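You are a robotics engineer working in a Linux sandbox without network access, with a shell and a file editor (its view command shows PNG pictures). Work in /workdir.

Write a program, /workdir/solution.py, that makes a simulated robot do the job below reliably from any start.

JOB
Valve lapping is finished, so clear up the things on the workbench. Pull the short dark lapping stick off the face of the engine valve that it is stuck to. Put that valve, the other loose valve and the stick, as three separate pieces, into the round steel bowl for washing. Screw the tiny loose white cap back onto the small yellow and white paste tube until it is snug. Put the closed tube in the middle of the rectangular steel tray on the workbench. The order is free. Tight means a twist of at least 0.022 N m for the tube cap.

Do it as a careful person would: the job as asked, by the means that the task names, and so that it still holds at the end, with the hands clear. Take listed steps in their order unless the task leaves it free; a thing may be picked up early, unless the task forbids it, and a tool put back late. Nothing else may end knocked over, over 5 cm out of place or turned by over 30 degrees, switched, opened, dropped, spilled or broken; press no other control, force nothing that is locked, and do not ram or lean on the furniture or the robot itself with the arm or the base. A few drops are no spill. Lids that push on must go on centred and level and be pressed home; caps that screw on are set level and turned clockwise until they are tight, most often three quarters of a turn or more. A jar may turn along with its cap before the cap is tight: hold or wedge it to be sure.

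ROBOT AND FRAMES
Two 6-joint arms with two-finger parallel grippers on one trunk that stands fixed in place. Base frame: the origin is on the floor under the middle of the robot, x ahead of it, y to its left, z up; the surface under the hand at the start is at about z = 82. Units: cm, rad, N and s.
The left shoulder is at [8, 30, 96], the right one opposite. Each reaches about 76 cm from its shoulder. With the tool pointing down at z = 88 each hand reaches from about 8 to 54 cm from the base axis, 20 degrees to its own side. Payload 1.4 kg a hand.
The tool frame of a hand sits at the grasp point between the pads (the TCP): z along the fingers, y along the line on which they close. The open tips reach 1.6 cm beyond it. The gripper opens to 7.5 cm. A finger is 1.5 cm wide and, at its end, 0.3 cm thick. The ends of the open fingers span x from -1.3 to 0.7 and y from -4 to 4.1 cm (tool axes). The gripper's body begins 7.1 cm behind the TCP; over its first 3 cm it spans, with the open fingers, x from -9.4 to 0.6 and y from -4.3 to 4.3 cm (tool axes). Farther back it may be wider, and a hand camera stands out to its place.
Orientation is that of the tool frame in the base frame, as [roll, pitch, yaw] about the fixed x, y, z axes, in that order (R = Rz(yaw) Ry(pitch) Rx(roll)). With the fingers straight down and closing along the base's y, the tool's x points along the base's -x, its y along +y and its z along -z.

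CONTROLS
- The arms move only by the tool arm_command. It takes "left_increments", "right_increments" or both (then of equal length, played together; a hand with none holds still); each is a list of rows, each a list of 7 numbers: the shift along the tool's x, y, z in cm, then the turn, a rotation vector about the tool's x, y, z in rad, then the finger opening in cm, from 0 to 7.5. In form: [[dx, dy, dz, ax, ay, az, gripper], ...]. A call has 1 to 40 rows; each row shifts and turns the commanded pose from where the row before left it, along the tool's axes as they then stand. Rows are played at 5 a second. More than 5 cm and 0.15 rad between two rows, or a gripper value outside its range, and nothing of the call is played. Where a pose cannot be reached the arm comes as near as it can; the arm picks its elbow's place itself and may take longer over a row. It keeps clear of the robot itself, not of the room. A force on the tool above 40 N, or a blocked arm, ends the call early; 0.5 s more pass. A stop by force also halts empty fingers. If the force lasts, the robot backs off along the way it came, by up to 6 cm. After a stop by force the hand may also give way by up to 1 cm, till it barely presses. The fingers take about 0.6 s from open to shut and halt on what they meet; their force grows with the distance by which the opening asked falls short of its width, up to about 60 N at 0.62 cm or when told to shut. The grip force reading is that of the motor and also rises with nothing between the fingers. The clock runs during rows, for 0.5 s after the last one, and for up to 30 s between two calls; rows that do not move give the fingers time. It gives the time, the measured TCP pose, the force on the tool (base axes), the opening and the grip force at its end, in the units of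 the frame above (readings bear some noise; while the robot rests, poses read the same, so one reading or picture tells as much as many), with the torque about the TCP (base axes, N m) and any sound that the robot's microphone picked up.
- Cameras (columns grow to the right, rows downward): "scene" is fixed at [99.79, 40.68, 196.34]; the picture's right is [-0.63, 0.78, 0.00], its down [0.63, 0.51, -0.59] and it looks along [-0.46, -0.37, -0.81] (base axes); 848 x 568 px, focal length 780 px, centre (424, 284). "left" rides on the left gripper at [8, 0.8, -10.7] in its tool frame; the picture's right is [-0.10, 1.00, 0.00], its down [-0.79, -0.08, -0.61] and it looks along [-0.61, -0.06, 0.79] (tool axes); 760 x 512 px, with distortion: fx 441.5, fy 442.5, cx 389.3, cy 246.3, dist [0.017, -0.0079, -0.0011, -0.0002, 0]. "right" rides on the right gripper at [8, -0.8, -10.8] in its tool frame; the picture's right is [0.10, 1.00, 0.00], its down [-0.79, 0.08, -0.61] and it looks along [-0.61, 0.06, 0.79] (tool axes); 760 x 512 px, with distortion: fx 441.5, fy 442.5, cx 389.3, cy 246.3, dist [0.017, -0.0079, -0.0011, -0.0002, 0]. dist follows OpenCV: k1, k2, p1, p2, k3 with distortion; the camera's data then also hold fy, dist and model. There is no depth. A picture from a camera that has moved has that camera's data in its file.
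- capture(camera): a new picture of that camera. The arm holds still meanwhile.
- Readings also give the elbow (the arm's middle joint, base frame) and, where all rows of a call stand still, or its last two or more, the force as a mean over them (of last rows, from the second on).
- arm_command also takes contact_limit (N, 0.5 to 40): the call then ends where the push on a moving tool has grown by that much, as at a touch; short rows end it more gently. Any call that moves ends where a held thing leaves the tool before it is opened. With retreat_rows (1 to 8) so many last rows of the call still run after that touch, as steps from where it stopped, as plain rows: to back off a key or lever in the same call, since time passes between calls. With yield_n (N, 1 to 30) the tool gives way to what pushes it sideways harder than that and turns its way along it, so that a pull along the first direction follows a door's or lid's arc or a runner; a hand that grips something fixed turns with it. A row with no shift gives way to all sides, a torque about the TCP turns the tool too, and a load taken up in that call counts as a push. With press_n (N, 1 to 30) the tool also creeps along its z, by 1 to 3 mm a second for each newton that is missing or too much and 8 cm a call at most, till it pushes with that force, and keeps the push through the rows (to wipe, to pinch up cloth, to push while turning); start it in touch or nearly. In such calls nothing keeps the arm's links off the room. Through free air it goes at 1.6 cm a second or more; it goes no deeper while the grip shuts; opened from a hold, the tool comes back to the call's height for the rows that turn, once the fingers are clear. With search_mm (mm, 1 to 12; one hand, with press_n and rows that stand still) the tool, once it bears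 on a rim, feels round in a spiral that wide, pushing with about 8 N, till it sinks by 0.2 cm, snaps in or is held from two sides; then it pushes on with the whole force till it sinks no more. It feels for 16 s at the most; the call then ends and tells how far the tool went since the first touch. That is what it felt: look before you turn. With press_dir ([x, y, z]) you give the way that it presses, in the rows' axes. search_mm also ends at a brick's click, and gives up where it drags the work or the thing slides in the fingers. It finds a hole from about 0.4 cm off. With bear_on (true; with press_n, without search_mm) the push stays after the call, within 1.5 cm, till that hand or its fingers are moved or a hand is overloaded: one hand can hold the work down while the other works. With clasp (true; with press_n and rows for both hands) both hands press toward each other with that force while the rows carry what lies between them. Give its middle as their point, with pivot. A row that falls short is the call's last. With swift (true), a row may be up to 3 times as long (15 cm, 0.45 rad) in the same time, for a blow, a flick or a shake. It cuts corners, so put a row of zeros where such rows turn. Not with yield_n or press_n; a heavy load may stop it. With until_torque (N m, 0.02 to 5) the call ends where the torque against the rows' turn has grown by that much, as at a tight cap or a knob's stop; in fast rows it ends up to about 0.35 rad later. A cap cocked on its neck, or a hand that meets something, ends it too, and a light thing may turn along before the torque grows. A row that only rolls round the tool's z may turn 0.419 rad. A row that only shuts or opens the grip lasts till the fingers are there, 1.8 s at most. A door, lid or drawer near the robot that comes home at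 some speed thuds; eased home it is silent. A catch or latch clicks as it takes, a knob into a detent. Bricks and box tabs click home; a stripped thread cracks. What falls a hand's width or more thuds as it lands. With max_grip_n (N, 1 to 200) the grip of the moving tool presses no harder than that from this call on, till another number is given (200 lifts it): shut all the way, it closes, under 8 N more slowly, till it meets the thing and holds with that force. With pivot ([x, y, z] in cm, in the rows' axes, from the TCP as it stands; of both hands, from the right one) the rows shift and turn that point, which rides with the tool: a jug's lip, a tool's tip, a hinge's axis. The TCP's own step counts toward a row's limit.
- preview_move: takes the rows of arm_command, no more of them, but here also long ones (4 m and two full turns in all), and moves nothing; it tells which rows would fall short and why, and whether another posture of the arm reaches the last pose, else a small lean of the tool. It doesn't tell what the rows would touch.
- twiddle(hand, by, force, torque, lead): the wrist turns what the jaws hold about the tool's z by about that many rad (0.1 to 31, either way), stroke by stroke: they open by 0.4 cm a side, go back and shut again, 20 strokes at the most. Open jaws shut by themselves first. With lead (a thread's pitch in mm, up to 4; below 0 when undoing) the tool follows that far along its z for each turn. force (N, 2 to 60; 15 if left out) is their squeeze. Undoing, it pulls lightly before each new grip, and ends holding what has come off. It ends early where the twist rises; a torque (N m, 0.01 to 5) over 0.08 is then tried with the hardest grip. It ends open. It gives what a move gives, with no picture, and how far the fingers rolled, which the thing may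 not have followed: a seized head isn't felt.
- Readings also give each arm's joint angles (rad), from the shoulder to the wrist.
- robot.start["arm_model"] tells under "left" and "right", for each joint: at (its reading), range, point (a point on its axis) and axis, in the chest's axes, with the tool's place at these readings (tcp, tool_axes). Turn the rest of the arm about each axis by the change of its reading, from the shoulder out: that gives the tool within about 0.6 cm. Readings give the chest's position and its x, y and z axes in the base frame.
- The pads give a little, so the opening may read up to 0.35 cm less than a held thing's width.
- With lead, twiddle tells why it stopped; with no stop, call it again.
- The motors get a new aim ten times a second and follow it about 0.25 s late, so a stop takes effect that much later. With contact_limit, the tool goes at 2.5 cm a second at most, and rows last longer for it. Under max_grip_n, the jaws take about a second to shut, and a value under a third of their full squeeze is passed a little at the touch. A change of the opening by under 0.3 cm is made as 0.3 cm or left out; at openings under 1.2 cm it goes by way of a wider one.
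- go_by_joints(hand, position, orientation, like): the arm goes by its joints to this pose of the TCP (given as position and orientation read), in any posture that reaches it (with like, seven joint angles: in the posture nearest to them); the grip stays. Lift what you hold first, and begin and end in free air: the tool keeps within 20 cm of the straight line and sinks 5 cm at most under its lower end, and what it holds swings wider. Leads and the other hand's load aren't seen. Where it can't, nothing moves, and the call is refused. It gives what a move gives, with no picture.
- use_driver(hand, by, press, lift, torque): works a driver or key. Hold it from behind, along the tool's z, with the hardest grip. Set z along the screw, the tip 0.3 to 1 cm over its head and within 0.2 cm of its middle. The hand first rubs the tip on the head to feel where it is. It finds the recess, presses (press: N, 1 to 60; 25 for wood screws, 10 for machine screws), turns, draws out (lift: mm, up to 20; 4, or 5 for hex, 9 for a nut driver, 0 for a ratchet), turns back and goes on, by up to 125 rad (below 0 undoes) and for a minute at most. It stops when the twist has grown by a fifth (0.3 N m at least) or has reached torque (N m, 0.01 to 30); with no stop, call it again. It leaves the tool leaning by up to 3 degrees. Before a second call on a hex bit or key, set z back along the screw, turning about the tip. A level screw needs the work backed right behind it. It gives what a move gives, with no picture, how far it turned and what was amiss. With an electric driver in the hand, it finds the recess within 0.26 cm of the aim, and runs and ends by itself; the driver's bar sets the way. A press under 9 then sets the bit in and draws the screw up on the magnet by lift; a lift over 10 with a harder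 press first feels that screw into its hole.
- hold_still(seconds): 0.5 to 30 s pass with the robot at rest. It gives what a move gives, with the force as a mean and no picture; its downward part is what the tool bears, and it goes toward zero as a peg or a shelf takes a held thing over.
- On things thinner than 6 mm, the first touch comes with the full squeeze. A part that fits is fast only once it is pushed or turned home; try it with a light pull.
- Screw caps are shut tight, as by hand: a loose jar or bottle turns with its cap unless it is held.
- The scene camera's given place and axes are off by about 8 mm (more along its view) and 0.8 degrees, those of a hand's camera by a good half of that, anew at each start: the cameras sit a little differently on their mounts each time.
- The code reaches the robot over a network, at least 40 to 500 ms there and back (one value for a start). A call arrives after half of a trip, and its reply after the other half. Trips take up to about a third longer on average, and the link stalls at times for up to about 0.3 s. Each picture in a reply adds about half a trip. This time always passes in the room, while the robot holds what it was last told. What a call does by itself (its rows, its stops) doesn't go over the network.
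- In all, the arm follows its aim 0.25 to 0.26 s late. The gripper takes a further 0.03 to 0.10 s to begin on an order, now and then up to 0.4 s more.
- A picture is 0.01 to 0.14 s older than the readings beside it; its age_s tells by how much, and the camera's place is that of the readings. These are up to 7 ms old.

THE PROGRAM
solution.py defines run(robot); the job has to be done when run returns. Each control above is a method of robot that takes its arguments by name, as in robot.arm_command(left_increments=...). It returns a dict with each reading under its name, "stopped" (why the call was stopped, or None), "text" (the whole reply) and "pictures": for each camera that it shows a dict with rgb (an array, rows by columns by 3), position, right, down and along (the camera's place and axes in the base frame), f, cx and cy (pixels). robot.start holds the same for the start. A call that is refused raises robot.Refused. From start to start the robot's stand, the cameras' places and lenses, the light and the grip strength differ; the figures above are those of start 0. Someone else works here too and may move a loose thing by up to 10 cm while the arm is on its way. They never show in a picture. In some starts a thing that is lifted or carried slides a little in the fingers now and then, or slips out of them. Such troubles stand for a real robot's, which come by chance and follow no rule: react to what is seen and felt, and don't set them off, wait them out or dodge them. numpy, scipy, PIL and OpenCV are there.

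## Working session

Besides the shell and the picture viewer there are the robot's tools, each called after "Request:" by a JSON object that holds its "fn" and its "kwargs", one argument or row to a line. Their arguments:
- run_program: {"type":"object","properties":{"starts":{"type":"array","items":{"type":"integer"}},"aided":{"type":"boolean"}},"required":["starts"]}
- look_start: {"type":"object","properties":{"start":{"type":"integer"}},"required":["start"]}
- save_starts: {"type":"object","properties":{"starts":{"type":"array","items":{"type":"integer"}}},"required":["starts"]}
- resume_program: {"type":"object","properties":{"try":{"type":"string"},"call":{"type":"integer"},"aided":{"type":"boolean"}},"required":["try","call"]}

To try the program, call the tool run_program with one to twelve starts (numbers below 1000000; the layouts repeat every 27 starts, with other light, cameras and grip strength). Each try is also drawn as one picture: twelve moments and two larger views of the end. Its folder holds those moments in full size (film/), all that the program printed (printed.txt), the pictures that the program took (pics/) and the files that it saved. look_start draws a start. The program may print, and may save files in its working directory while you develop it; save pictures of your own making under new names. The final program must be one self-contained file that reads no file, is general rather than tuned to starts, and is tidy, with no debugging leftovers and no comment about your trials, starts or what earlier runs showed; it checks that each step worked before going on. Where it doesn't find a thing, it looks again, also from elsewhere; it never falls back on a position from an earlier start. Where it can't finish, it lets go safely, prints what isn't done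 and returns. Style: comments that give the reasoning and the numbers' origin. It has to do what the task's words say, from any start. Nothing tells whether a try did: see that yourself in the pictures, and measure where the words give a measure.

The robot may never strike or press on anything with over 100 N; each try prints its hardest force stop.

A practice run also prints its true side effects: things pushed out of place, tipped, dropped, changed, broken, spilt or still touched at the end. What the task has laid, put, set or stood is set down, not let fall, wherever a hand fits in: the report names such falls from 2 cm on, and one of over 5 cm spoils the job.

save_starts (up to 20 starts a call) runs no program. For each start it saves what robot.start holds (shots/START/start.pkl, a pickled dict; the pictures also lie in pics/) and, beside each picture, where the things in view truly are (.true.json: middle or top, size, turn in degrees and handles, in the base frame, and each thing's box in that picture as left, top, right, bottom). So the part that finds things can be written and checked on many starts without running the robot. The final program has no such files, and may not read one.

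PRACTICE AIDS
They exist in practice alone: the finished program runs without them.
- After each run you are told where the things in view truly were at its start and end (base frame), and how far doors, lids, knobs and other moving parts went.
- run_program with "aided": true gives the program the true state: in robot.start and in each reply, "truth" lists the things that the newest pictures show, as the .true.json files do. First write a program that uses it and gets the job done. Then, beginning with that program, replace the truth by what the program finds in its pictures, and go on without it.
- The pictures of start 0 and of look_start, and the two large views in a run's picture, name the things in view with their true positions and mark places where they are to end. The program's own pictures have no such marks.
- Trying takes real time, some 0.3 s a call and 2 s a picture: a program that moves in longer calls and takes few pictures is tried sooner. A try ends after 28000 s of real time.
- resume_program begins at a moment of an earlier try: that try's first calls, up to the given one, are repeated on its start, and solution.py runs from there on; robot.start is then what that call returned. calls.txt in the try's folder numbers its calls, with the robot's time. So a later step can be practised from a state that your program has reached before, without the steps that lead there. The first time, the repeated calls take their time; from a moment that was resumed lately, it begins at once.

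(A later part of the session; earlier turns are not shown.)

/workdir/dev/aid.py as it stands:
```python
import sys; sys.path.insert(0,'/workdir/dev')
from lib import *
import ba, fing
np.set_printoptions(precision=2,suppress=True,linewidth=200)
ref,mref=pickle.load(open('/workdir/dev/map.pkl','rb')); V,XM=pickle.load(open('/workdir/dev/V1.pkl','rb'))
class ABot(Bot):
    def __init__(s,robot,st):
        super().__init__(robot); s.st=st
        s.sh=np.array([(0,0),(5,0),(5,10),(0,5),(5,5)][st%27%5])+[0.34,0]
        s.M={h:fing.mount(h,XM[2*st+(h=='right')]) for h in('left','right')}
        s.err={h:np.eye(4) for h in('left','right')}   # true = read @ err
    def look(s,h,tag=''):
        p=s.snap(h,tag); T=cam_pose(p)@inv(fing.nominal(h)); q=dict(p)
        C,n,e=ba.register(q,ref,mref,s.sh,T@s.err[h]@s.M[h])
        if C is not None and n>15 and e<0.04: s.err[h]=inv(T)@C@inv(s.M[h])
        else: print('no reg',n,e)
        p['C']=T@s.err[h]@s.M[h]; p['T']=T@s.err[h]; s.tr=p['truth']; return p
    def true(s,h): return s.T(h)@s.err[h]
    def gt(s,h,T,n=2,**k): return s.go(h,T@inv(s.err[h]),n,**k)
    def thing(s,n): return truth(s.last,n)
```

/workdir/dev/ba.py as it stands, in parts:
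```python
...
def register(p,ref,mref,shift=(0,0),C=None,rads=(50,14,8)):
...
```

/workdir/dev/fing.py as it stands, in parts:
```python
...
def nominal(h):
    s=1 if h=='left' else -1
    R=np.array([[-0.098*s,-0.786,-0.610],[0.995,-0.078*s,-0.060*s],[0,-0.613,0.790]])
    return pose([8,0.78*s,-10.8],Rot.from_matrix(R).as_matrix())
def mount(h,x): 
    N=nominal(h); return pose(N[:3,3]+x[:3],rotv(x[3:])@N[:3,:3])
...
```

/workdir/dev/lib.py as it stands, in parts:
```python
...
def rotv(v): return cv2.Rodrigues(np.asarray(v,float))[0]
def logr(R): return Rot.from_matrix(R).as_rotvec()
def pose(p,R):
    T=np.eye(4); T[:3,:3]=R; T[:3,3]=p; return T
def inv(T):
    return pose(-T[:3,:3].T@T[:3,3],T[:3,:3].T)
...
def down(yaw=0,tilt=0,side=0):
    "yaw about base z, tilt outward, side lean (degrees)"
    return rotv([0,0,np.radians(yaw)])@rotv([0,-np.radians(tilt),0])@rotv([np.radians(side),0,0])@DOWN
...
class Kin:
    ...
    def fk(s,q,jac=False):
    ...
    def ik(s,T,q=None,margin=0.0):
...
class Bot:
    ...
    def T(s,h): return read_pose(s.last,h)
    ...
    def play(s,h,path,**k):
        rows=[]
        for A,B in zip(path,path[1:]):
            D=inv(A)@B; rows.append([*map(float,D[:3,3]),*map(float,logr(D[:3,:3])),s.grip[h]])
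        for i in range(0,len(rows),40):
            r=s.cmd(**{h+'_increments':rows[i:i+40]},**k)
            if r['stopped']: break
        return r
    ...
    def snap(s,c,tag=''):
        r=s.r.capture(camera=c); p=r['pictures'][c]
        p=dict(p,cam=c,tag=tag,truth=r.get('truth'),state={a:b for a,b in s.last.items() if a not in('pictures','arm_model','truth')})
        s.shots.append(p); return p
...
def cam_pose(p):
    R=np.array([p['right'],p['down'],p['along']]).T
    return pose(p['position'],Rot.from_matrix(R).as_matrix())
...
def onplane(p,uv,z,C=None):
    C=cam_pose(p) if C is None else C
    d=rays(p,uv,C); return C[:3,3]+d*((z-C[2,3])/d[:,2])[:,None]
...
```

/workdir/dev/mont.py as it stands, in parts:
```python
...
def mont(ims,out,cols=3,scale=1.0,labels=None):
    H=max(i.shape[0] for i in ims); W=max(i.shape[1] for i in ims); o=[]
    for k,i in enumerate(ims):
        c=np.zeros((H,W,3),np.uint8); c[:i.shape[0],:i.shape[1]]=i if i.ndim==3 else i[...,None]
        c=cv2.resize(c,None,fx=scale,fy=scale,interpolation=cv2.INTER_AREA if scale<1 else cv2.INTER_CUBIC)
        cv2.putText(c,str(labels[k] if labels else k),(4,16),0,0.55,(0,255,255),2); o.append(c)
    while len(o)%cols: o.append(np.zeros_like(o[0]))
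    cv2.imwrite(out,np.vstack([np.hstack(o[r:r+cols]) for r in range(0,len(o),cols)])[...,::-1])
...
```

```bash
cd /workdir; head -24 runs/013_start5/printed.txt
```

```text
== (0.15, 0) (0, 0)
over cap -105.0 17 tube 17 [ 3.22  0.07 -0.17] F [-3.43 -1.63  3.52] 1.41 [-0.04  0.12  0.06] 
p1 cap -105.0 17 tube 17 [ 3.22  0.07 -0.17] F [-0.55 -1.33  0.52] 1.41 [-0.06  0.1   0.06] 
p2 cap -105.0 17 tube 17 [ 3.2   0.16 -0.22] F [ 1.74 -0.67 -0.8 ] 1.41 [-0.09  0.08  0.06] 
turn cap -160.0 18 tube 18 [ 3.26  0.05 -0.12] F [ 0.62 -0.15 -6.06] 1.41 [-0.09  0.56 -0.48] 
pull cap -161.0 18 tube 18 [ 3.25  0.13 -0.05] F [-4.27  0.02 -0.79] 1.41 [ 0.11  0.63 -0.28] 
off cap -76.0 19 tube 18 [4.48 0.13 0.1 ] F [-1.51 -0.67  0.81] 1.41 [ 1.13 -0.15  0.2 ] 
== (0, 0.25) (0, 0)
over cap -105.0 18 tube 18 [3.39 0.1  0.01] F [ 0.15 -1.81  1.92] 1.41 [ 0.05 -0.01  0.17] 
p1 cap -105.0 18 tube 18 [ 3.27  0.05 -0.04] F [ 1.84  0.29 -1.41] 1.41 [-0.09 -0.05  0.16] 
p2 cap -105.0 18 tube 19 [ 3.27  0.05 -0.07] F [ 2.6   1.58 -0.41] 1.41 [-0.13 -0.07  0.13] 
turn cap -160.0 18 tube 18 [ 3.24  0.14 -0.19] F [ 2.21  0.7  -5.12] 1.41 [-0.13  0.49 -0.51] 
pull cap -161.0 18 tube 18 [ 3.27  0.04 -0.03] F [-4.55  0.22 -0.31] 1.41 [ 0.06  0.5  -0.3 ] 
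off cap -76.0 18 tube 19 [4.17 0.09 0.07] F [-1.5   0.35  0.56] 1.41 [ 0.92 -0.26  0.45] 
== (-0.25, 0) (0, 0)
over cap -105.0 20 tube 19 [ 3.61 -0.35 -0.32] F [ 1.92 -1.17 -0.32] 1.41 [ 0.22 -0.22 -0.07] 
p1 cap -105.0 20 tube 19 [ 3.51 -0.35 -0.29] F [ 3.95 -0.54 -1.44] 1.41 [ 0.17 -0.28 -0.06] 
p2 cap -105.0 20 tube 20 [ 3.57 -0.26 -0.19] F [ 4.53  1.13 -3.53] 1.41 [ 0.11 -0.22 -0.08] 
turn cap -159.0 20 tube 20 [ 3.31  0.   -0.06] F [ 2.42  1.63 -5.  ] 1.41 [-0.13  0.48 -0.57] 
pull cap -160.0 20 tube 20 [3.2  0.07 0.04] F [-3.01  0.37  0.48] 1.41 [ 0.01  0.5  -0.35] 
off cap -75.0 20 tube 20 [ 4.22 -0.19  0.17] F [-1.8  -1.27  3.2 ] 1.41 [ 0.83 -0.39  0.37] 
== (0, 0) (0, 6)
over cap -106.0 23 tube 20 [ 3.39  0.08 -0.04] F [-1.17 -3.32  4.08] 1.41 [ 0.11 -0.04  0.1 ] 
p1 cap -106.0 23 tube 20 [ 3.39  0.08 -0.04] F [ 1.44 -1.55  3.4 ] 1.41 [ 0.05 -0.05  0.08] 
```

```bash
cd /workdir
cat > dev/t11.py <<'E'
import sys; sys.path.insert(0,'/workdir/dev')
from aid import *
from scipy.optimize import least_squares
import os
st=pickle.load(open('shots/5/start.pkl','rb')); K={h:Kin(st,h) for h in('left','right')}
if not os.path.exists('dev/e5.pkl'):
    D={'left':[],'right':[]}
    for run in('006','008','009','011','012','013'):
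        for p in pickle.load(open(f'runs/{run}_start5/data.pkl','rb'))['shots']:
            h=p['cam']
            if h=='scene': continue
            C,n,e=ba.register(dict(p),ref,mref,np.array([.34,0]),p.get('C',cam_pose(p)),rads=(30,8))
            if C is None or n<25 or e>0.03: continue
            D[h].append((run,p['tag'],np.array(p['state'][h+'_joint angles'])[J],cam_pose(p)@inv(fing.nominal(h)),C,n,e,p['state'][h+'_wrist_force']))
    pickle.dump(D,open('dev/e5.pkl','wb'))
D=pickle.load(open('dev/e5.pkl','rb'))
for h in D:
    k=K[h]; M=fing.mount(h,XM[10+(h=='right')]); Q=[k.ik(d[3],d[2]) for d in D[h]]
    def model(x,q,T):
        B=pose(x[6:9],rotv(x[9:12])); P=pose(k.pt[0],np.eye(3))
        return P@B@inv(P)@k.fk(q+x[:6])@inv(k.fk(q))@T@M@pose(x[12:15],rotv(x[15:18]))
    def res(x):
        o=[]
        for d,q in zip(D[h],Q):
            E=inv(model(x,d[2],d[3])@inv(M))@d[4]@inv(M); o.append(np.r_[E[:3,3],np.degrees(logr(E[:3,:3]))])
        return np.array(o)
    s=least_squares(lambda x:np.r_[(res(x)/[.1,.1,.1,.3,.3,.3]).ravel(),x/np.r_[[.05]*6,[.3]*3,[.02]*3,[.05]*3,[.005]*3]],np.zeros(18),loss='soft_l1')
    print(h,len(Q),np.degrees(s.x[:6]),s.x[6:9],np.degrees(s.x[9:12]),s.x[12:15],np.degrees(s.x[15:]))
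    r=res(s.x); print('rms',np.sqrt((r**2).mean(0)))
    for d,e in list(zip(D[h],r))[::(3 if h=='left' else 2)]: print(d[0],str(d[1]).ljust(7),d[2],d[5],e)
E
time python3 dev/t11.py
```

```text
left 59 [-0.22  0.61 -0.23  1.27 -1.    1.71] [ 0.3   0.32 -0.32] [ 0.39 -1.06  0.04] [-0.    0.03 -0.23] [-0.41  0.07  0.03]
rms [0.08 0.08 0.06 0.13 0.12 0.15]
006 7 -150  [0.69 0.25 1.45 1.11 1.46 0.19] 55 [-0.05  0.15 -0.06 -0.03  0.02 -0.12]
006 4 -60   [0.6  0.11 1.81 0.91 1.42 1.67] 120 [ 0.15  0.09 -0.    0.14 -0.23  0.24]
006         [0.62 0.18 1.7  0.95 1.43 1.17] 53 [ 0.05  0.01 -0.03  0.01  0.17  0.17]
008         [0.72 1.04 0.81 1.29 1.57 0.07] 37 [-0.12  0.06  0.12  0.02  0.04 -0.07]
008 lift    [0.73 1.04 0.54 1.53 1.57 0.08] 145 [-0.17  0.08  0.03 -0.02 -0.05 -0.15]
008 5 -150  [0.7  0.27 1.52 1.03 1.46 0.16] 82 [ 0.08 -0.08 -0.01  0.   -0.02  0.18]
008 5 -60   [0.57 0.09 1.81 0.92 1.41 1.62] 118 [ 0.15  0.07  0.02  0.1  -0.22  0.2 ]
009 1.5     [ 0.75  0.25  1.52  1.04  1.46 -0.15] 69 [ 0.06  0.05 -0.01 -0.11 -0.11 -0.19]
009 0.4     [ 0.74  0.27  1.54  1.    1.47 -0.14] 80 [ 0.01 -0.1  -0.02  0.01  0.01  0.21]
011         [ 0.74  0.28  1.56  0.96  1.47 -0.13] 83 [-0.02 -0.08 -0.07 -0.01  0.01  0.11]
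011 back    [0.65 0.24 1.61 0.95 1.43 0.55] 88 [ 0.04 -0.07  0.02 -0.08  0.12  0.17]
011 back    [0.64 0.26 1.63 0.93 1.42 0.56] 95 [-0.01 -0.07 -0.02 -0.1   0.12  0.06]
011 back    [0.64 0.25 1.6  0.97 1.43 0.56] 92 [ 0.03 -0.06  0.01 -0.09  0.16  0.06]
011 back    [0.65 0.26 1.61 0.95 1.43 0.56] 93 [-0.01 -0.04 -0.02 -0.01  0.05  0.03]
012         [0.55 0.8  1.16 1.18 1.57 0.08] 43 [-0.08  0.07  0.09  0.24  0.13 -0.12]
012 grip    [0.56 0.82 1.23 1.07 1.57 0.09] 49 [-0.04 -0.13  0.05  0.07  0.06  0.17]
012 V       [0.49 0.36 2.05 0.07 0.89 0.6 ] 63 [-0.02  0.03 -0.05 -0.23 -0.14 -0.24]
013         [0.64 0.21 1.61 1.   1.41 0.63] 85 [-0.06  0.1  -0.03 -0.   -0.11 -0.15]
013         [ 0.74  0.26  1.52  1.02  1.48 -0.15] 71 [ 0.08  0.07 -0.01  0.02 -0.07 -0.05]
013         [ 0.83  0.24  1.56  0.97  1.7  -0.07] 82 [ 0.08  0.04  0.01  0.06 -0.05 -0.11]
right 43 [ 0.08 -0.32 -0.11 -0.23  0.88  2.82] [-0.23 -0.19 -0.33] [-0.14 -0.14  0.01] [ 0.02 -0.   -0.25] [-0.38 -0.13 -0.49]
rms [0.05 0.04 0.08 0.14 0.14 0.15]
006 7 -150  [0.44 0.77 1.57 1.06 0.36 1.31] 167 [-0.05  0.02 -0.1  -0.17 -0.06 -0.05]
006 5 -90   [0.44 0.77 1.57 1.06 0.36 1.31] 150 [-0.05  0.01 -0.08 -0.21 -0.06 -0.08]
006 3.5 -90 [0.44 0.77 1.57 1.06 0.36 1.31] 118 [-0.06  0.01 -0.05 -0.22 -0.08 -0.09]
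006         [0.44 0.77 1.57 1.06 0.36 1.31] 64 [-0.03  0.09 -0.13  0.02  0.06  0.08]
008         [ 0.46  0.52  1.62  1.02  1.57 -0.98] 63 [ 0.07 -0.04 -0.05 -0.17 -0.13  0.29]
008         [ 0.46  0.56  1.68  0.91  1.55 -0.98] 38 [-0.    0.   -0.07 -0.09 -0.1   0.17]
008 lift    [ 0.46  0.51  1.49  1.2   1.56 -0.98] 111 [-0.09 -0.04  0.01 -0.05 -0.16  0.18]
008         [0.44 0.77 1.56 1.04 0.33 1.29] 143 [ 0.07 -0.02  0.1   0.12 -0.03 -0.13]
008 5 -180  [0.44 0.77 1.56 1.04 0.33 1.29] 127 [ 0.05 -0.01  0.09  0.12 -0.01 -0.11]
008 5 -120  [0.44 0.77 1.56 1.04 0.33 1.29] 124 [ 0.01 -0.02  0.09  0.12  0.02 -0.1 ]
008 5 -60   [0.44 0.77 1.56 1.04 0.33 1.29] 125 [ 0.02 -0.    0.07  0.15  0.04 -0.09]
009         [0.44 0.78 1.56 1.04 0.33 1.29] 137 [ 0.03 -0.02  0.05  0.09 -0.01 -0.12]
009 0.8     [0.44 0.78 1.56 1.04 0.33 1.29] 124 [ 0.03 -0.02  0.04  0.11 -0.02 -0.09]
009 0.4     [0.44 0.78 1.55 1.04 0.33 1.29] 115 [ 0.01  0.01  0.04  0.12  0.04 -0.1 ]
009 tw      [0.43 0.78 1.55 1.05 0.34 1.28] 130 [-0.07  0.04 -0.11 -0.21 -0.11 -0.04]
011 end     [0.44 0.79 1.55 1.05 0.34 1.28] 126 [-0.03  0.03 -0.02 -0.12 -0.09 -0.01]
012 3.5     [0.38 0.5  1.68 0.41 0.81 0.47] 74 [ 0.01 -0.05 -0.17  0.03  0.31  0.3 ]
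012 grip    [0.42 0.56 1.67 0.33 0.84 0.52] 107 [ 0.07 -0.08 -0.13  0.09  0.22  0.29]
013         [0.44 0.78 1.56 1.04 0.33 1.29] 135 [ 0.01 -0.01  0.06  0.11 -0.   -0.12]
013         [0.44 0.78 1.55 1.04 0.32 1.29] 123 [ 0.01  0.02  0.05  0.08  0.02 -0.11]
013         [0.44 0.78 1.55 1.05 0.34 1.28] 121 [-0.01  0.01  0.01  0.03 -0.03 -0.11]
013         [0.44 0.78 1.55 1.04 0.34 1.29] 103 [-0.05  0.07 -0.1  -0.02  0.    0.09]
real	0m49.761s
user	0m48.591s
sys	0m1.845s
```

```bash
cd /workdir
cat > dev/t12.py <<'E'
import sys; sys.path.insert(0,'/workdir/dev')
from lib import *
import fing
np.set_printoptions(precision=2,suppress=True,linewidth=200)
st=pickle.load(open('shots/5/start.pkl','rb')); K={h:Kin(st,h) for h in('left','right')}
D=pickle.load(open('dev/e5.pkl','rb'))
for h in D:
    e=np.array([np.r_[(inv(K[h].fk(d[2]))@d[3])[:3,3],np.degrees(logr((inv(K[h].fk(d[2]))@d[3])[:3,:3]))] for d in D[h]]); print(h,'fk vs read',e.mean(0),e.std(0),np.abs(e).max(0))
print(st['arm_model']['left'])
hull=np.array([[0.6,4,1.6],[0.6,-4,1.6],[.6,6,-6],[.6,-6,-6],[-9.4,5,-7.1],[-9.4,-5,-7.1],[11,2,-9],[11,-2,-9]])
for P,a in [((30,22,98),(0,5,0)),((31,2,98),(-10,5,0)),((34,4,96),(-110,0,-15)),((42,2,95),(20,15,15)),((35,4,93),(0,10,50)),((48,14,97),(-100,0,-22)),((33,12,90),(-40,-10,0)),((46,16,99),(-20,28,0))]:
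    T=pose(P,down(*a)); q=K['left'].ik(T); C=T@fing.nominal('left')
    p=st['pictures']['left']
    Tm=pose(np.array(P)*[1,-1,1],down(-a[0],a[1],-a[2]))
    print(P,a,q,K['right'].ik(Tm),'low %.1f'%(hull@T[:3,:3].T+T[:3,3])[:,2].min(),onplane(p,[[0,0],[759,0],[380,100],[0,300],[759,300]],82,C)[:,:2].round().tolist())
E
python3 dev/t12.py
```

```text
left fk vs read [-0.02  0.06  0.01  0.03  0.13 -0.05] [0.03 0.04 0.03 0.05 0.06 0.05] [0.08 0.14 0.07 0.13 0.26 0.16]
right fk vs read [ 0.04  0.07  0.1  -0.01  0.11  0.11] [0.09 0.04 0.05 0.05 0.05 0.07] [0.18 0.16 0.15 0.11 0.28 0.28]
{'at': [-0.00524, 0.46792, 0.0, 1.62839, 1.04353, 1.56818, -0.00419], 'range': [[-2.58309, 3.01942], [-1.53589, 2.05949], [0.0, 0.0], [0.03491, 3.05433], [-1.53589, 1.53589], [0.03491, 3.10669], [-2.05949, 2.05949]], 'point': [[6.0, 30.0, -4.09], [8.0, 30.01, 0.0], [8.0, 30.01, 0.0], [19.91, 30.07, 23.56], [44.11, 30.2, 16.46], [48.07, 30.22, 9.07], [44.13, 30.19, 5.53]], 'axis': [[0.0, 0.0, -1.0], [-0.0052, 1.0, 0.0], [0.0, 0.0, 0.0], [-0.0052, 1.0, 0.0], [-0.0052, 1.0, 0.0], [1.0, 0.0052, 0.0017], [-0.0017, 0.0026, 1.0]], 'slides': [False, False, False, False, False, False, False], 'tcp': [39.75, 30.15, -7.57], 'tool_axes': [[-1.0, -0.001, -0.0017], [-0.001, 1.0, -0.0026], [0.0017, -0.0026, -1.0]]}
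(30, 22, 98) (0, 5, 0) [0.29 0.01 1.81 1.24 1.6  0.29] [0.29 0.01 1.8  1.24 1.6  0.29] low 96.4 [[26.0, 2.0], [30.0, 42.0], [33.0, 21.0], [48.0, -14.0], [55.0, 53.0]]
(31, 2, 98) (-10, 5, 0) [0.8  0.48 1.21 1.38 1.62 0.62] [0.8  0.48 1.21 1.38 1.62 0.62] low 96.4 [[23.0, -17.0], [34.0, 22.0], [34.0, 1.0], [42.0, -37.0], [61.0, 29.0]]
(34, 4, 96) (-110, 0, -15) None None low 93.4 [[9.0, 19.0], [47.0, 3.0], [30.0, 5.0], [-27.0, -1.0], [47.0, -15.0]]
(42, 2, 95) (20, 15, 15) None None low 92.4 [[43.0, -10.0], [35.0, 28.0], [45.0, 6.0], [62.0, -15.0], [73.0, 87.0]]
(35, 4, 93) (0, 10, 50) None None low 88.9 [[30.0, -0.0], [105.0, 396.0], [39.0, 16.0], [39.0, -5.0], [-24.0, -73.0]]
(48, 14, 97) (-100, 0, -22) None None low 94.0 [[11.0, 25.0], [59.0, 15.0], [41.0, 14.0], [-43.0, -12.0], [62.0, -1.0]]
(33, 12, 90) (-40, -10, 0) [ 0.61  0.57  1.45  1.29  1.59 -0.09] [ 0.61  0.57  1.45  1.29  1.59 -0.09] low 88.5 [[17.0, 6.0], [39.0, 27.0], [31.0, 14.0], [23.0, -9.0], [52.0, 20.0]]
(46, 16, 99) (-20, 28, 0) [ 0.33  0.3   1.47  0.88  1.56 -0.01] [ 0.34  0.3   1.47  0.88  1.56 -0.01] low 97.3 [[41.0, -4.0], [61.0, 34.0], [58.0, 11.0], [69.0, -58.0], [142.0, 52.0]]
```

```bash
cd /workdir; cat > dev/t12.py <<'E'
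import sys; sys.path.insert(0,'/workdir/dev')
from lib import *
import fing
np.set_printoptions(precision=2,suppress=True,linewidth=200)
st=pickle.load(open('shots/5/start.pkl','rb')); K={h:Kin(st,h) for h in('left','right')}
hull=np.array([[0.6,4,1.6],[0.6,-4,1.6],[.6,6,-6],[.6,-6,-6],[-9.4,5,-7.1],[-9.4,-5,-7.1],[11,2,-9],[11,-2,-9]])
for q in [[0.3,0.0,1.8,1.25,1.6,0.3],[0.8,0.4,1.3,1.35,1.6,0.65],[0.75,0.3,1.5,1.05,1.55,-1.1],[0.45,0.25,1.95,0.4,0.9,0.5],[0.35,0.75,0.9,1.2,1.7,-1.2],[0.75,0.5,1.3,1.2,1.55,1.7],[0.55,0.45,1.55,1.2,1.57,0.0],[.45,.65,1.55,1.05,.45,1.3]]:
    T=K['left'].fk(np.array(q)); C=T@fing.nominal('left')
    p=st['pictures']['left']
    print(q,T[:3,3],T[:3,2],'low %.1f'%(hull@T[:3,:3].T+T[:3,3])[:,2].min(),onplane(p,[[0,0],[759,0],[380,100],[0,300],[759,300]],82,C)[:,:2].round().astype(int).tolist())
E
python3 dev/t12.py
```

```text
[0.3, 0.0, 1.8, 1.25, 1.6, 0.3] [29.88 21.74 98.33] [ 0.1  0.  -1. ] low 96.7 [[26, 2], [30, 42], [33, 21], [49, -15], [56, 54]]
[0.8, 0.4, 1.3, 1.35, 1.6, 0.65] [29.57  2.59 98.78] [ 0.08 -0.05 -1.  ] low 97.0 [[22, -18], [32, 22], [33, 1], [44, -40], [59, 29]]
[0.75, 0.3, 1.5, 1.05, 1.55, -1.1] [37.74  5.3  97.83] [ 0.2  -0.21 -0.96] low 95.2 [[26, 13], [66, -6], [40, 0], [11, 0], [80, -57]]
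[0.45, 0.25, 1.95, 0.4, 0.9, 0.5] [35.38  2.48 93.64] [ 0.09 -0.74 -0.67] low 89.6 [[32, -215], [33, 8], [39, -12], [0, 75], [46, 10]]
[0.35, 0.75, 0.9, 1.2, 1.7, -1.2] [55.18 18.64 96.52] [ 0.31  0.02 -0.95] low 93.8 [[43, 25], [87, 20], [59, 18], [36, 10], [106, -15]]
[0.75, 0.5, 1.3, 1.2, 1.55, 1.7] [34.86 -3.34 95.82] [ 0.09 -0.11 -0.99] low 93.7 [[50, -22], [21, 3], [37, -5], [77, -13], [26, 21]]
[0.55, 0.45, 1.55, 1.2, 1.57, 0.0] [33.68 13.   91.3 ] [-0.05  0.03 -1.  ] low 89.7 [[20, 4], [38, 28], [32, 13], [28, -13], [56, 24]]
[0.45, 0.65, 1.55, 1.05, 0.45, 1.3] [33.79 -2.12 96.82] [-0.43 -0.79 -0.43] low 90.8 [[52, -74], [1, -8], [25, -21], [60, -27], [19, 6]]
```

```bash
mkdir -p /workdir/src; cd /workdir; cat > dev/rec.py <<'E'
"records every reply of the robot for offline work"
import pickle, time
class Rec:
    def __init__(s,robot):
        s.robot=robot; s.start=robot.start; s.Refused=robot.Refused; s.calls=[]; s.t=time.time()
    def __getattr__(s,n):
        f=getattr(s.robot,n)
        def g(**k):
            t=time.time(); r=f(**k); s.calls.append((n,k,r,t-s.t,time.time()-t)); return r
        return g
    def save(s): pickle.dump((s.start,s.calls),open('rec.pkl','wb'))
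E
cat > solution.py <<'E'
import sys; sys.path.insert(0,'/workdir/dev')
from lib import *
from rec import Rec
S=[[0.3,0.0,1.8,1.25,1.6,0.3],[0.35,0.75,0.9,1.2,1.7,-1.2],[0.75,0.3,1.5,1.05,1.55,-1.1],[0.55,0.45,1.55,1.2,1.57,0.0],[0.8,0.4,1.3,1.35,1.6,0.65],[0.75,0.5,1.3,1.2,1.55,1.7],[.45,.65,1.55,1.05,.45,1.3],[0.45,0.25,1.95,0.4,0.9,0.5]]
def run(robot):
    robot=Rec(robot); b=Bot(robot)
    def mv(h,q1):
        K=b.kin[h]; q0=b.q(h); q1=np.array(q1); n=int(np.ceil(np.abs(q1-q0).sum()/0.12))+1
        b.play(h,[K.fk(q0+(q1-q0)*t) for t in np.r_[np.linspace(0,1,n+1),1]])
    try:
        for h in('right','left'):
            for q in S: mv(h,q); b.snap(h)
            mv(h,[0,0,1.8,1.25,1.57,0])
        b.snap('scene')
    finally: robot.save()
E
```

```text
(no output)
```

Request:
{"fn": "run_program", "kwargs": {
  "starts": [0,1,2,3,4,5,6,7],
  "aided": true
}}

```text
start 0: the program ran to its end; ended at 88 s after 35 calls; force stops 0; side effects: none; picture: runs/014_start0/film.png
truly, at the start (base frame, cm): intake valve middle [46.9, 5.4, 83.5], turned -90.0 degrees; steel wash bowl middle [58.0, 18.0, 85.0], turned -90.0 degrees; exhaust valve middle [42.9, 15.2, 82.6], turned 148.0 degrees; lapping stick middle [40.9, 8.2, 82.9], turned -90.0 degrees; valve paste tube middle [40.0, -16.1, 82.9], turned 90.0 degrees; small steel tray middle [56.0, -22.0, 84.0], turned -90.0 degrees; wire brush middle [37.4, -48.6, 82.8], turned -90.0 degrees; paint brush middle [60.0, -48.0, 82.7], turned -70.0 degrees; tube cap middle [40.0, 0.0, 82.4], turned -90.0 degrees; cotton rag middle [62.8, 57.6, 82.1], its own corners [[52.0, 68.3, 82.2], [52.1, 46.7, 82.2], [73.9, 46.8, 82.1], [73.5, 68.8, 82.2]], 98% lying open
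truly, at the end (base frame, cm): intake valve middle [46.9, 5.4, 83.5], turned -90.0 degrees; steel wash bowl middle [58.0, 18.0, 85.0], turned -90.0 degrees; exhaust valve middle [42.9, 15.2, 82.6], turned 148.0 degrees; lapping stick middle [40.9, 8.2, 82.9], turned -90.0 degrees; valve paste tube middle [40.0, -16.1, 82.9], turned 90.0 degrees; small steel tray middle [56.0, -22.0, 84.0], turned -90.0 degrees; wire brush middle [37.4, -48.6, 82.8], turned -90.0 degrees; tube cap middle [40.0, 0.0, 82.4], turned -90.0 degrees; paint brush middle [60.0, -48.0, 82.7], turned -70.0 degrees
truly, parts that move: left workbench drawer slides from 0 (shut) to 320 (open) mm: 0 at the start, 0 to 0 on the way, 0 at the end; right workbench drawer slides from 0 (shut) to 320 (open) mm: 0 at the start, 0 to 0 on the way, 0 at the end

start 1: the program ran to its end; ended at 87 s after 35 calls; force stops 0; side effects: none; picture: runs/014_start1/film.png
truly, at the start (base frame, cm): intake valve middle [51.9, 5.4, 83.5], turned -90.0 degrees; steel wash bowl middle [63.0, 18.0, 85.0], turned -90.0 degrees; exhaust valve middle [47.9, 15.2, 82.6], turned 148.0 degrees; lapping stick middle [45.9, 8.2, 82.9], turned -90.0 degrees; valve paste tube middle [45.0, -16.1, 82.9], turned 90.0 degrees; small steel tray middle [61.0, -22.0, 84.0], turned -90.0 degrees; wire brush middle [42.4, -48.6, 82.8], turned -90.0 degrees; tube cap middle [45.0, 0.0, 82.4], turned -90.0 degrees; paint brush middle [65.0, -48.0, 82.7], turned -70.0 degrees; cotton rag middle [67.8, 57.6, 82.1], its own corners [[57.0, 68.3, 82.2], [57.1, 46.7, 82.2], [78.9, 46.8, 82.1], [78.5, 68.8, 82.2]], 98% lying open
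truly, at the end (base frame, cm): intake valve middle [51.9, 5.4, 83.5], turned -90.0 degrees; steel wash bowl middle [63.0, 18.0, 85.0], turned -90.0 degrees; exhaust valve middle [47.9, 15.2, 82.6], turned 148.0 degrees; lapping stick middle [45.9, 8.2, 82.9], turned -90.0 degrees; valve paste tube middle [45.0, -16.1, 82.9], turned 90.0 degrees; small steel tray middle [61.0, -22.0, 84.0], turned -90.0 degrees; wire brush middle [42.4, -48.6, 82.8], turned -90.0 degrees; tube cap middle [45.0, 0.0, 82.4], turned -90.0 degrees; left workbench drawer middle [49.7, 26.7, 67.0], slid to 0.0 (shut 0.0, open 32.0); right workbench drawer middle [49.7, -31.8, 67.0], slid to 0.0 (shut 0.0, open 32.0); paint brush middle [65.0, -48.0, 82.7], turned -70.0 degrees
truly, parts that move: left workbench drawer slides from 0 (shut) to 320 (open) mm: 0 at the start, 0 to 0 on the way, 0 at the end; right workbench drawer slides from 0 (shut) to 320 (open) mm: 0 at the start, 0 to 0 on the way, 0 at the end

start 2: the program ran to its end; ended at 86 s after 35 calls; force stops 0; side effects: none; picture: runs/014_start2/film.png
truly, at the start (base frame, cm): intake valve middle [51.9, 15.4, 83.5], turned -90.0 degrees; steel wash bowl middle [63.0, 28.0, 85.0], turned -90.0 degrees; exhaust valve middle [47.9, 25.2, 82.6], turned 148.0 degrees; lapping stick middle [45.9, 18.2, 82.9], turned -90.0 degrees; valve paste tube middle [45.0, -6.1, 82.9], turned 90.0 degrees; small steel tray middle [61.0, -12.0, 84.0], turned -90.0 degrees; wire brush middle [42.4, -38.6, 82.8], turned -90.0 degrees; tube cap middle [45.0, 10.0, 82.4], turned -90.0 degrees; paint brush middle [65.0, -38.0, 82.7], turned -70.0 degrees
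truly, at the end (base frame, cm): intake valve middle [51.9, 15.4, 83.5], turned -90.0 degrees; steel wash bowl middle [63.0, 28.0, 85.0], turned -90.0 degrees; exhaust valve middle [47.9, 25.2, 82.6], turned 148.0 degrees; lapping stick middle [45.9, 18.2, 82.9], turned -90.0 degrees; valve paste tube middle [45.0, -6.1, 82.9], turned 90.0 degrees; small steel tray middle [61.0, -12.0, 84.0], turned -90.0 degrees; wire brush middle [42.4, -38.6, 82.8], turned -90.0 degrees; tube cap middle [45.0, 10.0, 82.4], turned -90.0 degrees; left workbench drawer middle [49.7, 36.7, 67.0], slid to 0.0 (shut 0.0, open 32.0); right workbench drawer middle [49.7, -21.8, 67.0], slid to 0.0 (shut 0.0, open 32.0); paint brush middle [65.0, -38.0, 82.7], turned -70.0 degrees
truly, parts that move: left workbench drawer slides from 0 (shut) to 320 (open) mm: 0 at the start, 0 to 0 on the way, 0 at the end; right workbench drawer slides from 0 (shut) to 320 (open) mm: 0 at the start, 0 to 0 on the way, 0 at the end

start 3: the program ran to its end; ended at 92 s after 35 calls; force stops 0; side effects: none; picture: runs/014_start3/film.png
truly, at the start (base frame, cm): intake valve middle [46.9, 10.4, 83.5], turned -90.0 degrees; steel wash bowl middle [58.0, 23.0, 85.0], turned -90.0 degrees; exhaust valve middle [42.9, 20.2, 82.6], turned 148.0 degrees; lapping stick middle [40.9, 13.2, 82.9], turned -90.0 degrees; valve paste tube middle [40.0, -11.1, 82.9], turned 90.0 degrees; small steel tray middle [56.0, -17.0, 84.0], turned -90.0 degrees; wire brush middle [37.4, -43.6, 82.8], turned -90.0 degrees; paint brush middle [60.0, -43.0, 82.7], turned -70.0 degrees; tube cap middle [40.0, 5.0, 82.4], turned -90.0 degrees; cotton rag middle [62.8, 62.6, 82.1], its own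 corners [[52.0, 73.3, 82.2], [52.1, 51.7, 82.2], [73.9, 51.8, 82.1], [73.5, 73.8, 82.2]], 98% lying open
truly, at the end (base frame, cm): intake valve middle [46.9, 10.4, 83.5], turned -90.0 degrees; steel wash bowl middle [58.0, 23.0, 85.0], turned -90.0 degrees; exhaust valve middle [42.9, 20.2, 82.6], turned 148.0 degrees; lapping stick middle [40.9, 13.2, 82.9], turned -90.0 degrees; valve paste tube middle [40.0, -11.1, 82.9], turned 90.0 degrees; small steel tray middle [56.0, -17.0, 84.0], turned -90.0 degrees; wire brush middle [37.4, -43.6, 82.8], turned -90.0 degrees; tube cap middle [40.0, 5.0, 82.4], turned -90.0 degrees; paint brush middle [60.0, -43.0, 82.7], turned -70.0 degrees
truly, parts that move: left workbench drawer slides from 0 (shut) to 320 (open) mm: 0 at the start, 0 to 0 on the way, 0 at the end; right workbench drawer slides from 0 (shut) to 320 (open) mm: 0 at the start, 0 to 0 on the way, 0 at the end

start 4: the program ran to its end; ended at 85 s after 35 calls; force stops 0; side effects: none; picture: runs/014_start4/film.png
truly, at the start (base frame, cm): intake valve middle [51.9, 10.4, 83.5], turned -90.0 degrees; steel wash bowl middle [63.0, 23.0, 85.0], turned -90.0 degrees; exhaust valve middle [47.9, 20.2, 82.6], turned 148.0 degrees; lapping stick middle [45.9, 13.2, 82.9], turned -90.0 degrees; valve paste tube middle [45.0, -11.1, 82.9], turned 90.0 degrees; small steel tray middle [61.0, -17.0, 84.0], turned -90.0 degrees; wire brush middle [42.4, -43.6, 82.8], turned -90.0 degrees; tube cap middle [45.0, 5.0, 82.4], turned -90.0 degrees; paint brush middle [65.0, -43.0, 82.7], turned -70.0 degrees; cotton rag middle [67.8, 62.6, 82.1], its own corners [[57.0, 73.3, 82.2], [57.1, 51.7, 82.2], [78.9, 51.8, 82.1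], [78.5, 73.8, 82.2]], 98% lying open
truly, at the end (base frame, cm): intake valve middle [51.9, 10.4, 83.5], turned -90.0 degrees; steel wash bowl middle [63.0, 23.0, 85.0], turned -90.0 degrees; exhaust valve middle [47.9, 20.2, 82.6], turned 148.0 degrees; lapping stick middle [45.9, 13.2, 82.9], turned -90.0 degrees; valve paste tube middle [45.0, -11.1, 82.9], turned 90.0 degrees; small steel tray middle [61.0, -17.0, 84.0], turned -90.0 degrees; wire brush middle [42.4, -43.6, 82.8], turned -90.0 degrees; tube cap middle [45.0, 5.0, 82.4], turned -90.0 degrees; right workbench drawer middle [49.7, -26.8, 67.0], slid to 0.0 (shut 0.0, open 32.0); left workbench drawer middle [49.7, 31.7, 67.0], slid to 0.0 (shut 0.0, open 32.0); paint brush middle [65.0, -43.0, 82.7], turned -70.0 degrees
truly, parts that move: left workbench drawer slides from 0 (shut) to 320 (open) mm: 0 at the start, 0 to 0 on the way, 0 at the end; right workbench drawer slides from 0 (shut) to 320 (open) mm: 0 at the start, 0 to 0 on the way, 0 at the end

start 5: the program ran to its end; ended at 89 s after 35 calls; force stops 0; side effects: none; picture: runs/014_start5/film.png
truly, at the start (base frame, cm): intake valve middle [46.9, 5.4, 83.5], turned -90.0 degrees; steel wash bowl middle [58.0, 18.0, 85.0], turned -90.0 degrees; exhaust valve middle [42.9, 15.2, 82.6], turned 148.0 degrees; lapping stick middle [40.9, 8.2, 82.9], turned -90.0 degrees; valve paste tube middle [40.0, -16.1, 82.9], turned 90.0 degrees; small steel tray middle [56.0, -22.0, 84.0], turned -90.0 degrees; wire brush middle [37.4, -48.6, 82.8], turned -90.0 degrees; paint brush middle [60.0, -48.0, 82.7], turned -70.0 degrees; tube cap middle [40.0, 0.0, 82.4], turned -90.0 degrees; cotton rag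 middle [62.8, 57.6, 82.1], its own corners [[52.0, 68.3, 82.2], [52.1, 46.7, 82.2], [73.9, 46.8, 82.1], [73.5, 68.8, 82.2]], 98% lying open
truly, at the end (base frame, cm): intake valve middle [46.9, 5.4, 83.5], turned -90.0 degrees; steel wash bowl middle [58.0, 18.0, 85.0], turned -90.0 degrees; exhaust valve middle [42.9, 15.2, 82.6], turned 148.0 degrees; lapping stick middle [40.9, 8.2, 82.9], turned -90.0 degrees; valve paste tube middle [40.0, -16.1, 82.9], turned 90.0 degrees; small steel tray middle [56.0, -22.0, 84.0], turned -90.0 degrees; wire brush middle [37.4, -48.6, 82.8], turned -90.0 degrees; tube cap middle [40.0, 0.0, 82.4], turned -90.0 degrees; paint brush middle [60.0, -48.0, 82.7], turned -70.0 degrees
truly, parts that move: left workbench drawer slides from 0 (shut) to 320 (open) mm: 0 at the start, 0 to 0 on the way, 0 at the end; right workbench drawer slides from 0 (shut) to 320 (open) mm: 0 at the start, 0 to 0 on the way, 0 at the end

start 6: the program ran to its end; ended at 91 s after 35 calls; force stops 0; side effects: none; picture: runs/014_start6/film.png
truly, at the start (base frame, cm): intake valve middle [51.9, 5.4, 83.5], turned -90.0 degrees; steel wash bowl middle [63.0, 18.0, 85.0], turned -90.0 degrees; exhaust valve middle [47.9, 15.2, 82.6], turned 148.0 degrees; lapping stick middle [45.9, 8.2, 82.9], turned -90.0 degrees; valve paste tube middle [45.0, -16.1, 82.9], turned 90.0 degrees; small steel tray middle [61.0, -22.0, 84.0], turned -90.0 degrees; wire brush middle [42.4, -48.6, 82.8], turned -90.0 degrees; tube cap middle [45.0, 0.0, 82.4], turned -90.0 degrees; paint brush middle [65.0, -48.0, 82.7], turned -70.0 degrees; cotton rag middle [67.8, 57.6, 82.1], its own corners [[57.0, 68.3, 82.2], [57.1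, 46.7, 82.2], [78.9, 46.8, 82.1], [78.5, 68.8, 82.2]], 98% lying open
truly, at the end (base frame, cm): intake valve middle [51.9, 5.4, 83.5], turned -90.0 degrees; steel wash bowl middle [63.0, 18.0, 85.0], turned -90.0 degrees; exhaust valve middle [47.9, 15.2, 82.6], turned 148.0 degrees; lapping stick middle [45.9, 8.2, 82.9], turned -90.0 degrees; valve paste tube middle [45.0, -16.1, 82.9], turned 90.0 degrees; small steel tray middle [61.0, -22.0, 84.0], turned -90.0 degrees; wire brush middle [42.4, -48.6, 82.8], turned -90.0 degrees; left workbench drawer middle [49.7, 26.7, 67.0], slid to 0.0 (shut 0.0, open 32.0); tube cap middle [45.0, 0.0, 82.4], turned -90.0 degrees; right workbench drawer middle [49.7, -31.8, 67.0], slid to 0.0 (shut 0.0, open 32.0); paint brush middle [65.0, -48.0, 82.7], turned -70.0 degrees
truly, parts that move: left workbench drawer slides from 0 (shut) to 320 (open) mm: 0 at the start, 0 to 0 on the way, 0 at the end; right workbench drawer slides from 0 (shut) to 320 (open) mm: 0 at the start, 0 to 0 on the way, 0 at the end

start 7: the program ran to its end; ended at 89 s after 35 calls; force stops 0; side effects: none; picture: runs/014_start7/film.png
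truly, at the start (base frame, cm): intake valve middle [51.9, 15.4, 83.5], turned -90.0 degrees; steel wash bowl middle [63.0, 28.0, 85.0], turned -90.0 degrees; exhaust valve middle [47.9, 25.2, 82.6], turned 148.0 degrees; lapping stick middle [45.9, 18.2, 82.9], turned -90.0 degrees; valve paste tube middle [45.0, -6.1, 82.9], turned 90.0 degrees; small steel tray middle [61.0, -12.0, 84.0], turned -90.0 degrees; wire brush middle [42.4, -38.6, 82.8], turned -90.0 degrees; tube cap middle [45.0, 10.0, 82.4], turned -90.0 degrees; paint brush middle [65.0, -38.0, 82.7], turned -70.0 degrees
truly, at the end (base frame, cm): intake valve middle [51.9, 15.4, 83.5], turned -90.0 degrees; steel wash bowl middle [63.0, 28.0, 85.0], turned -90.0 degrees; exhaust valve middle [47.9, 25.2, 82.6], turned 148.0 degrees; lapping stick middle [45.9, 18.2, 82.9], turned -90.0 degrees; valve paste tube middle [45.0, -6.1, 82.9], turned 90.0 degrees; small steel tray middle [61.0, -12.0, 84.0], turned -90.0 degrees; wire brush middle [42.4, -38.6, 82.8], turned -90.0 degrees; tube cap middle [45.0, 10.0, 82.4], turned -90.0 degrees; right workbench drawer middle [49.7, -21.8, 67.0], slid to 0.0 (shut 0.0, open 32.0); paint brush middle [65.0, -38.0, 82.7], turned -70.0 degrees
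truly, parts that move: left workbench drawer slides from 0 (shut) to 320 (open) mm: 0 at the start, 0 to 0 on the way, 0 at the end; right workbench drawer slides from 0 (shut) to 320 (open) mm: 0 at the start, 0 to 0 on the way, 0 at the end
```

```bash
cd /workdir; ls runs; df -h . | tail -1
```

```text
003_start0
004_start0
005_start5
006_start5
007_start5
008_start5
009_start5
010_start5
011_start5
012_start5
013_start5
014_start0
014_start1
014_start2
014_start3
014_start4
014_start5
014_start6
014_start7
/dev/vda        252G  2.3G   79G   3% /
```

```bash
cd /workdir
python3 - <<'E'
import sys; sys.path.insert(0,'dev')
import pickle; from mont import mont
st,c=pickle.load(open('runs/014_start2/rec.pkl','rb'))
print([(x[0][:3],round(x[3],1),round(x[4],1)) for x in c[:8]],c[-1][3])
mont([list(x[2]['pictures'].values())[0]['rgb'] for x in c if x[0]=='capture'][:16],'dev/o.png',4,0.55)
E
```

```text
[('arm', 0.0, 4.6), ('cap', 4.6, 2.1), ('arm', 6.7, 6.9), ('cap', 13.6, 2.4), ('arm', 16.0, 4.3), ('cap', 20.3, 1.3), ('arm', 21.6, 4.1), ('cap', 25.7, 1.9)] 120.13366651535034
```

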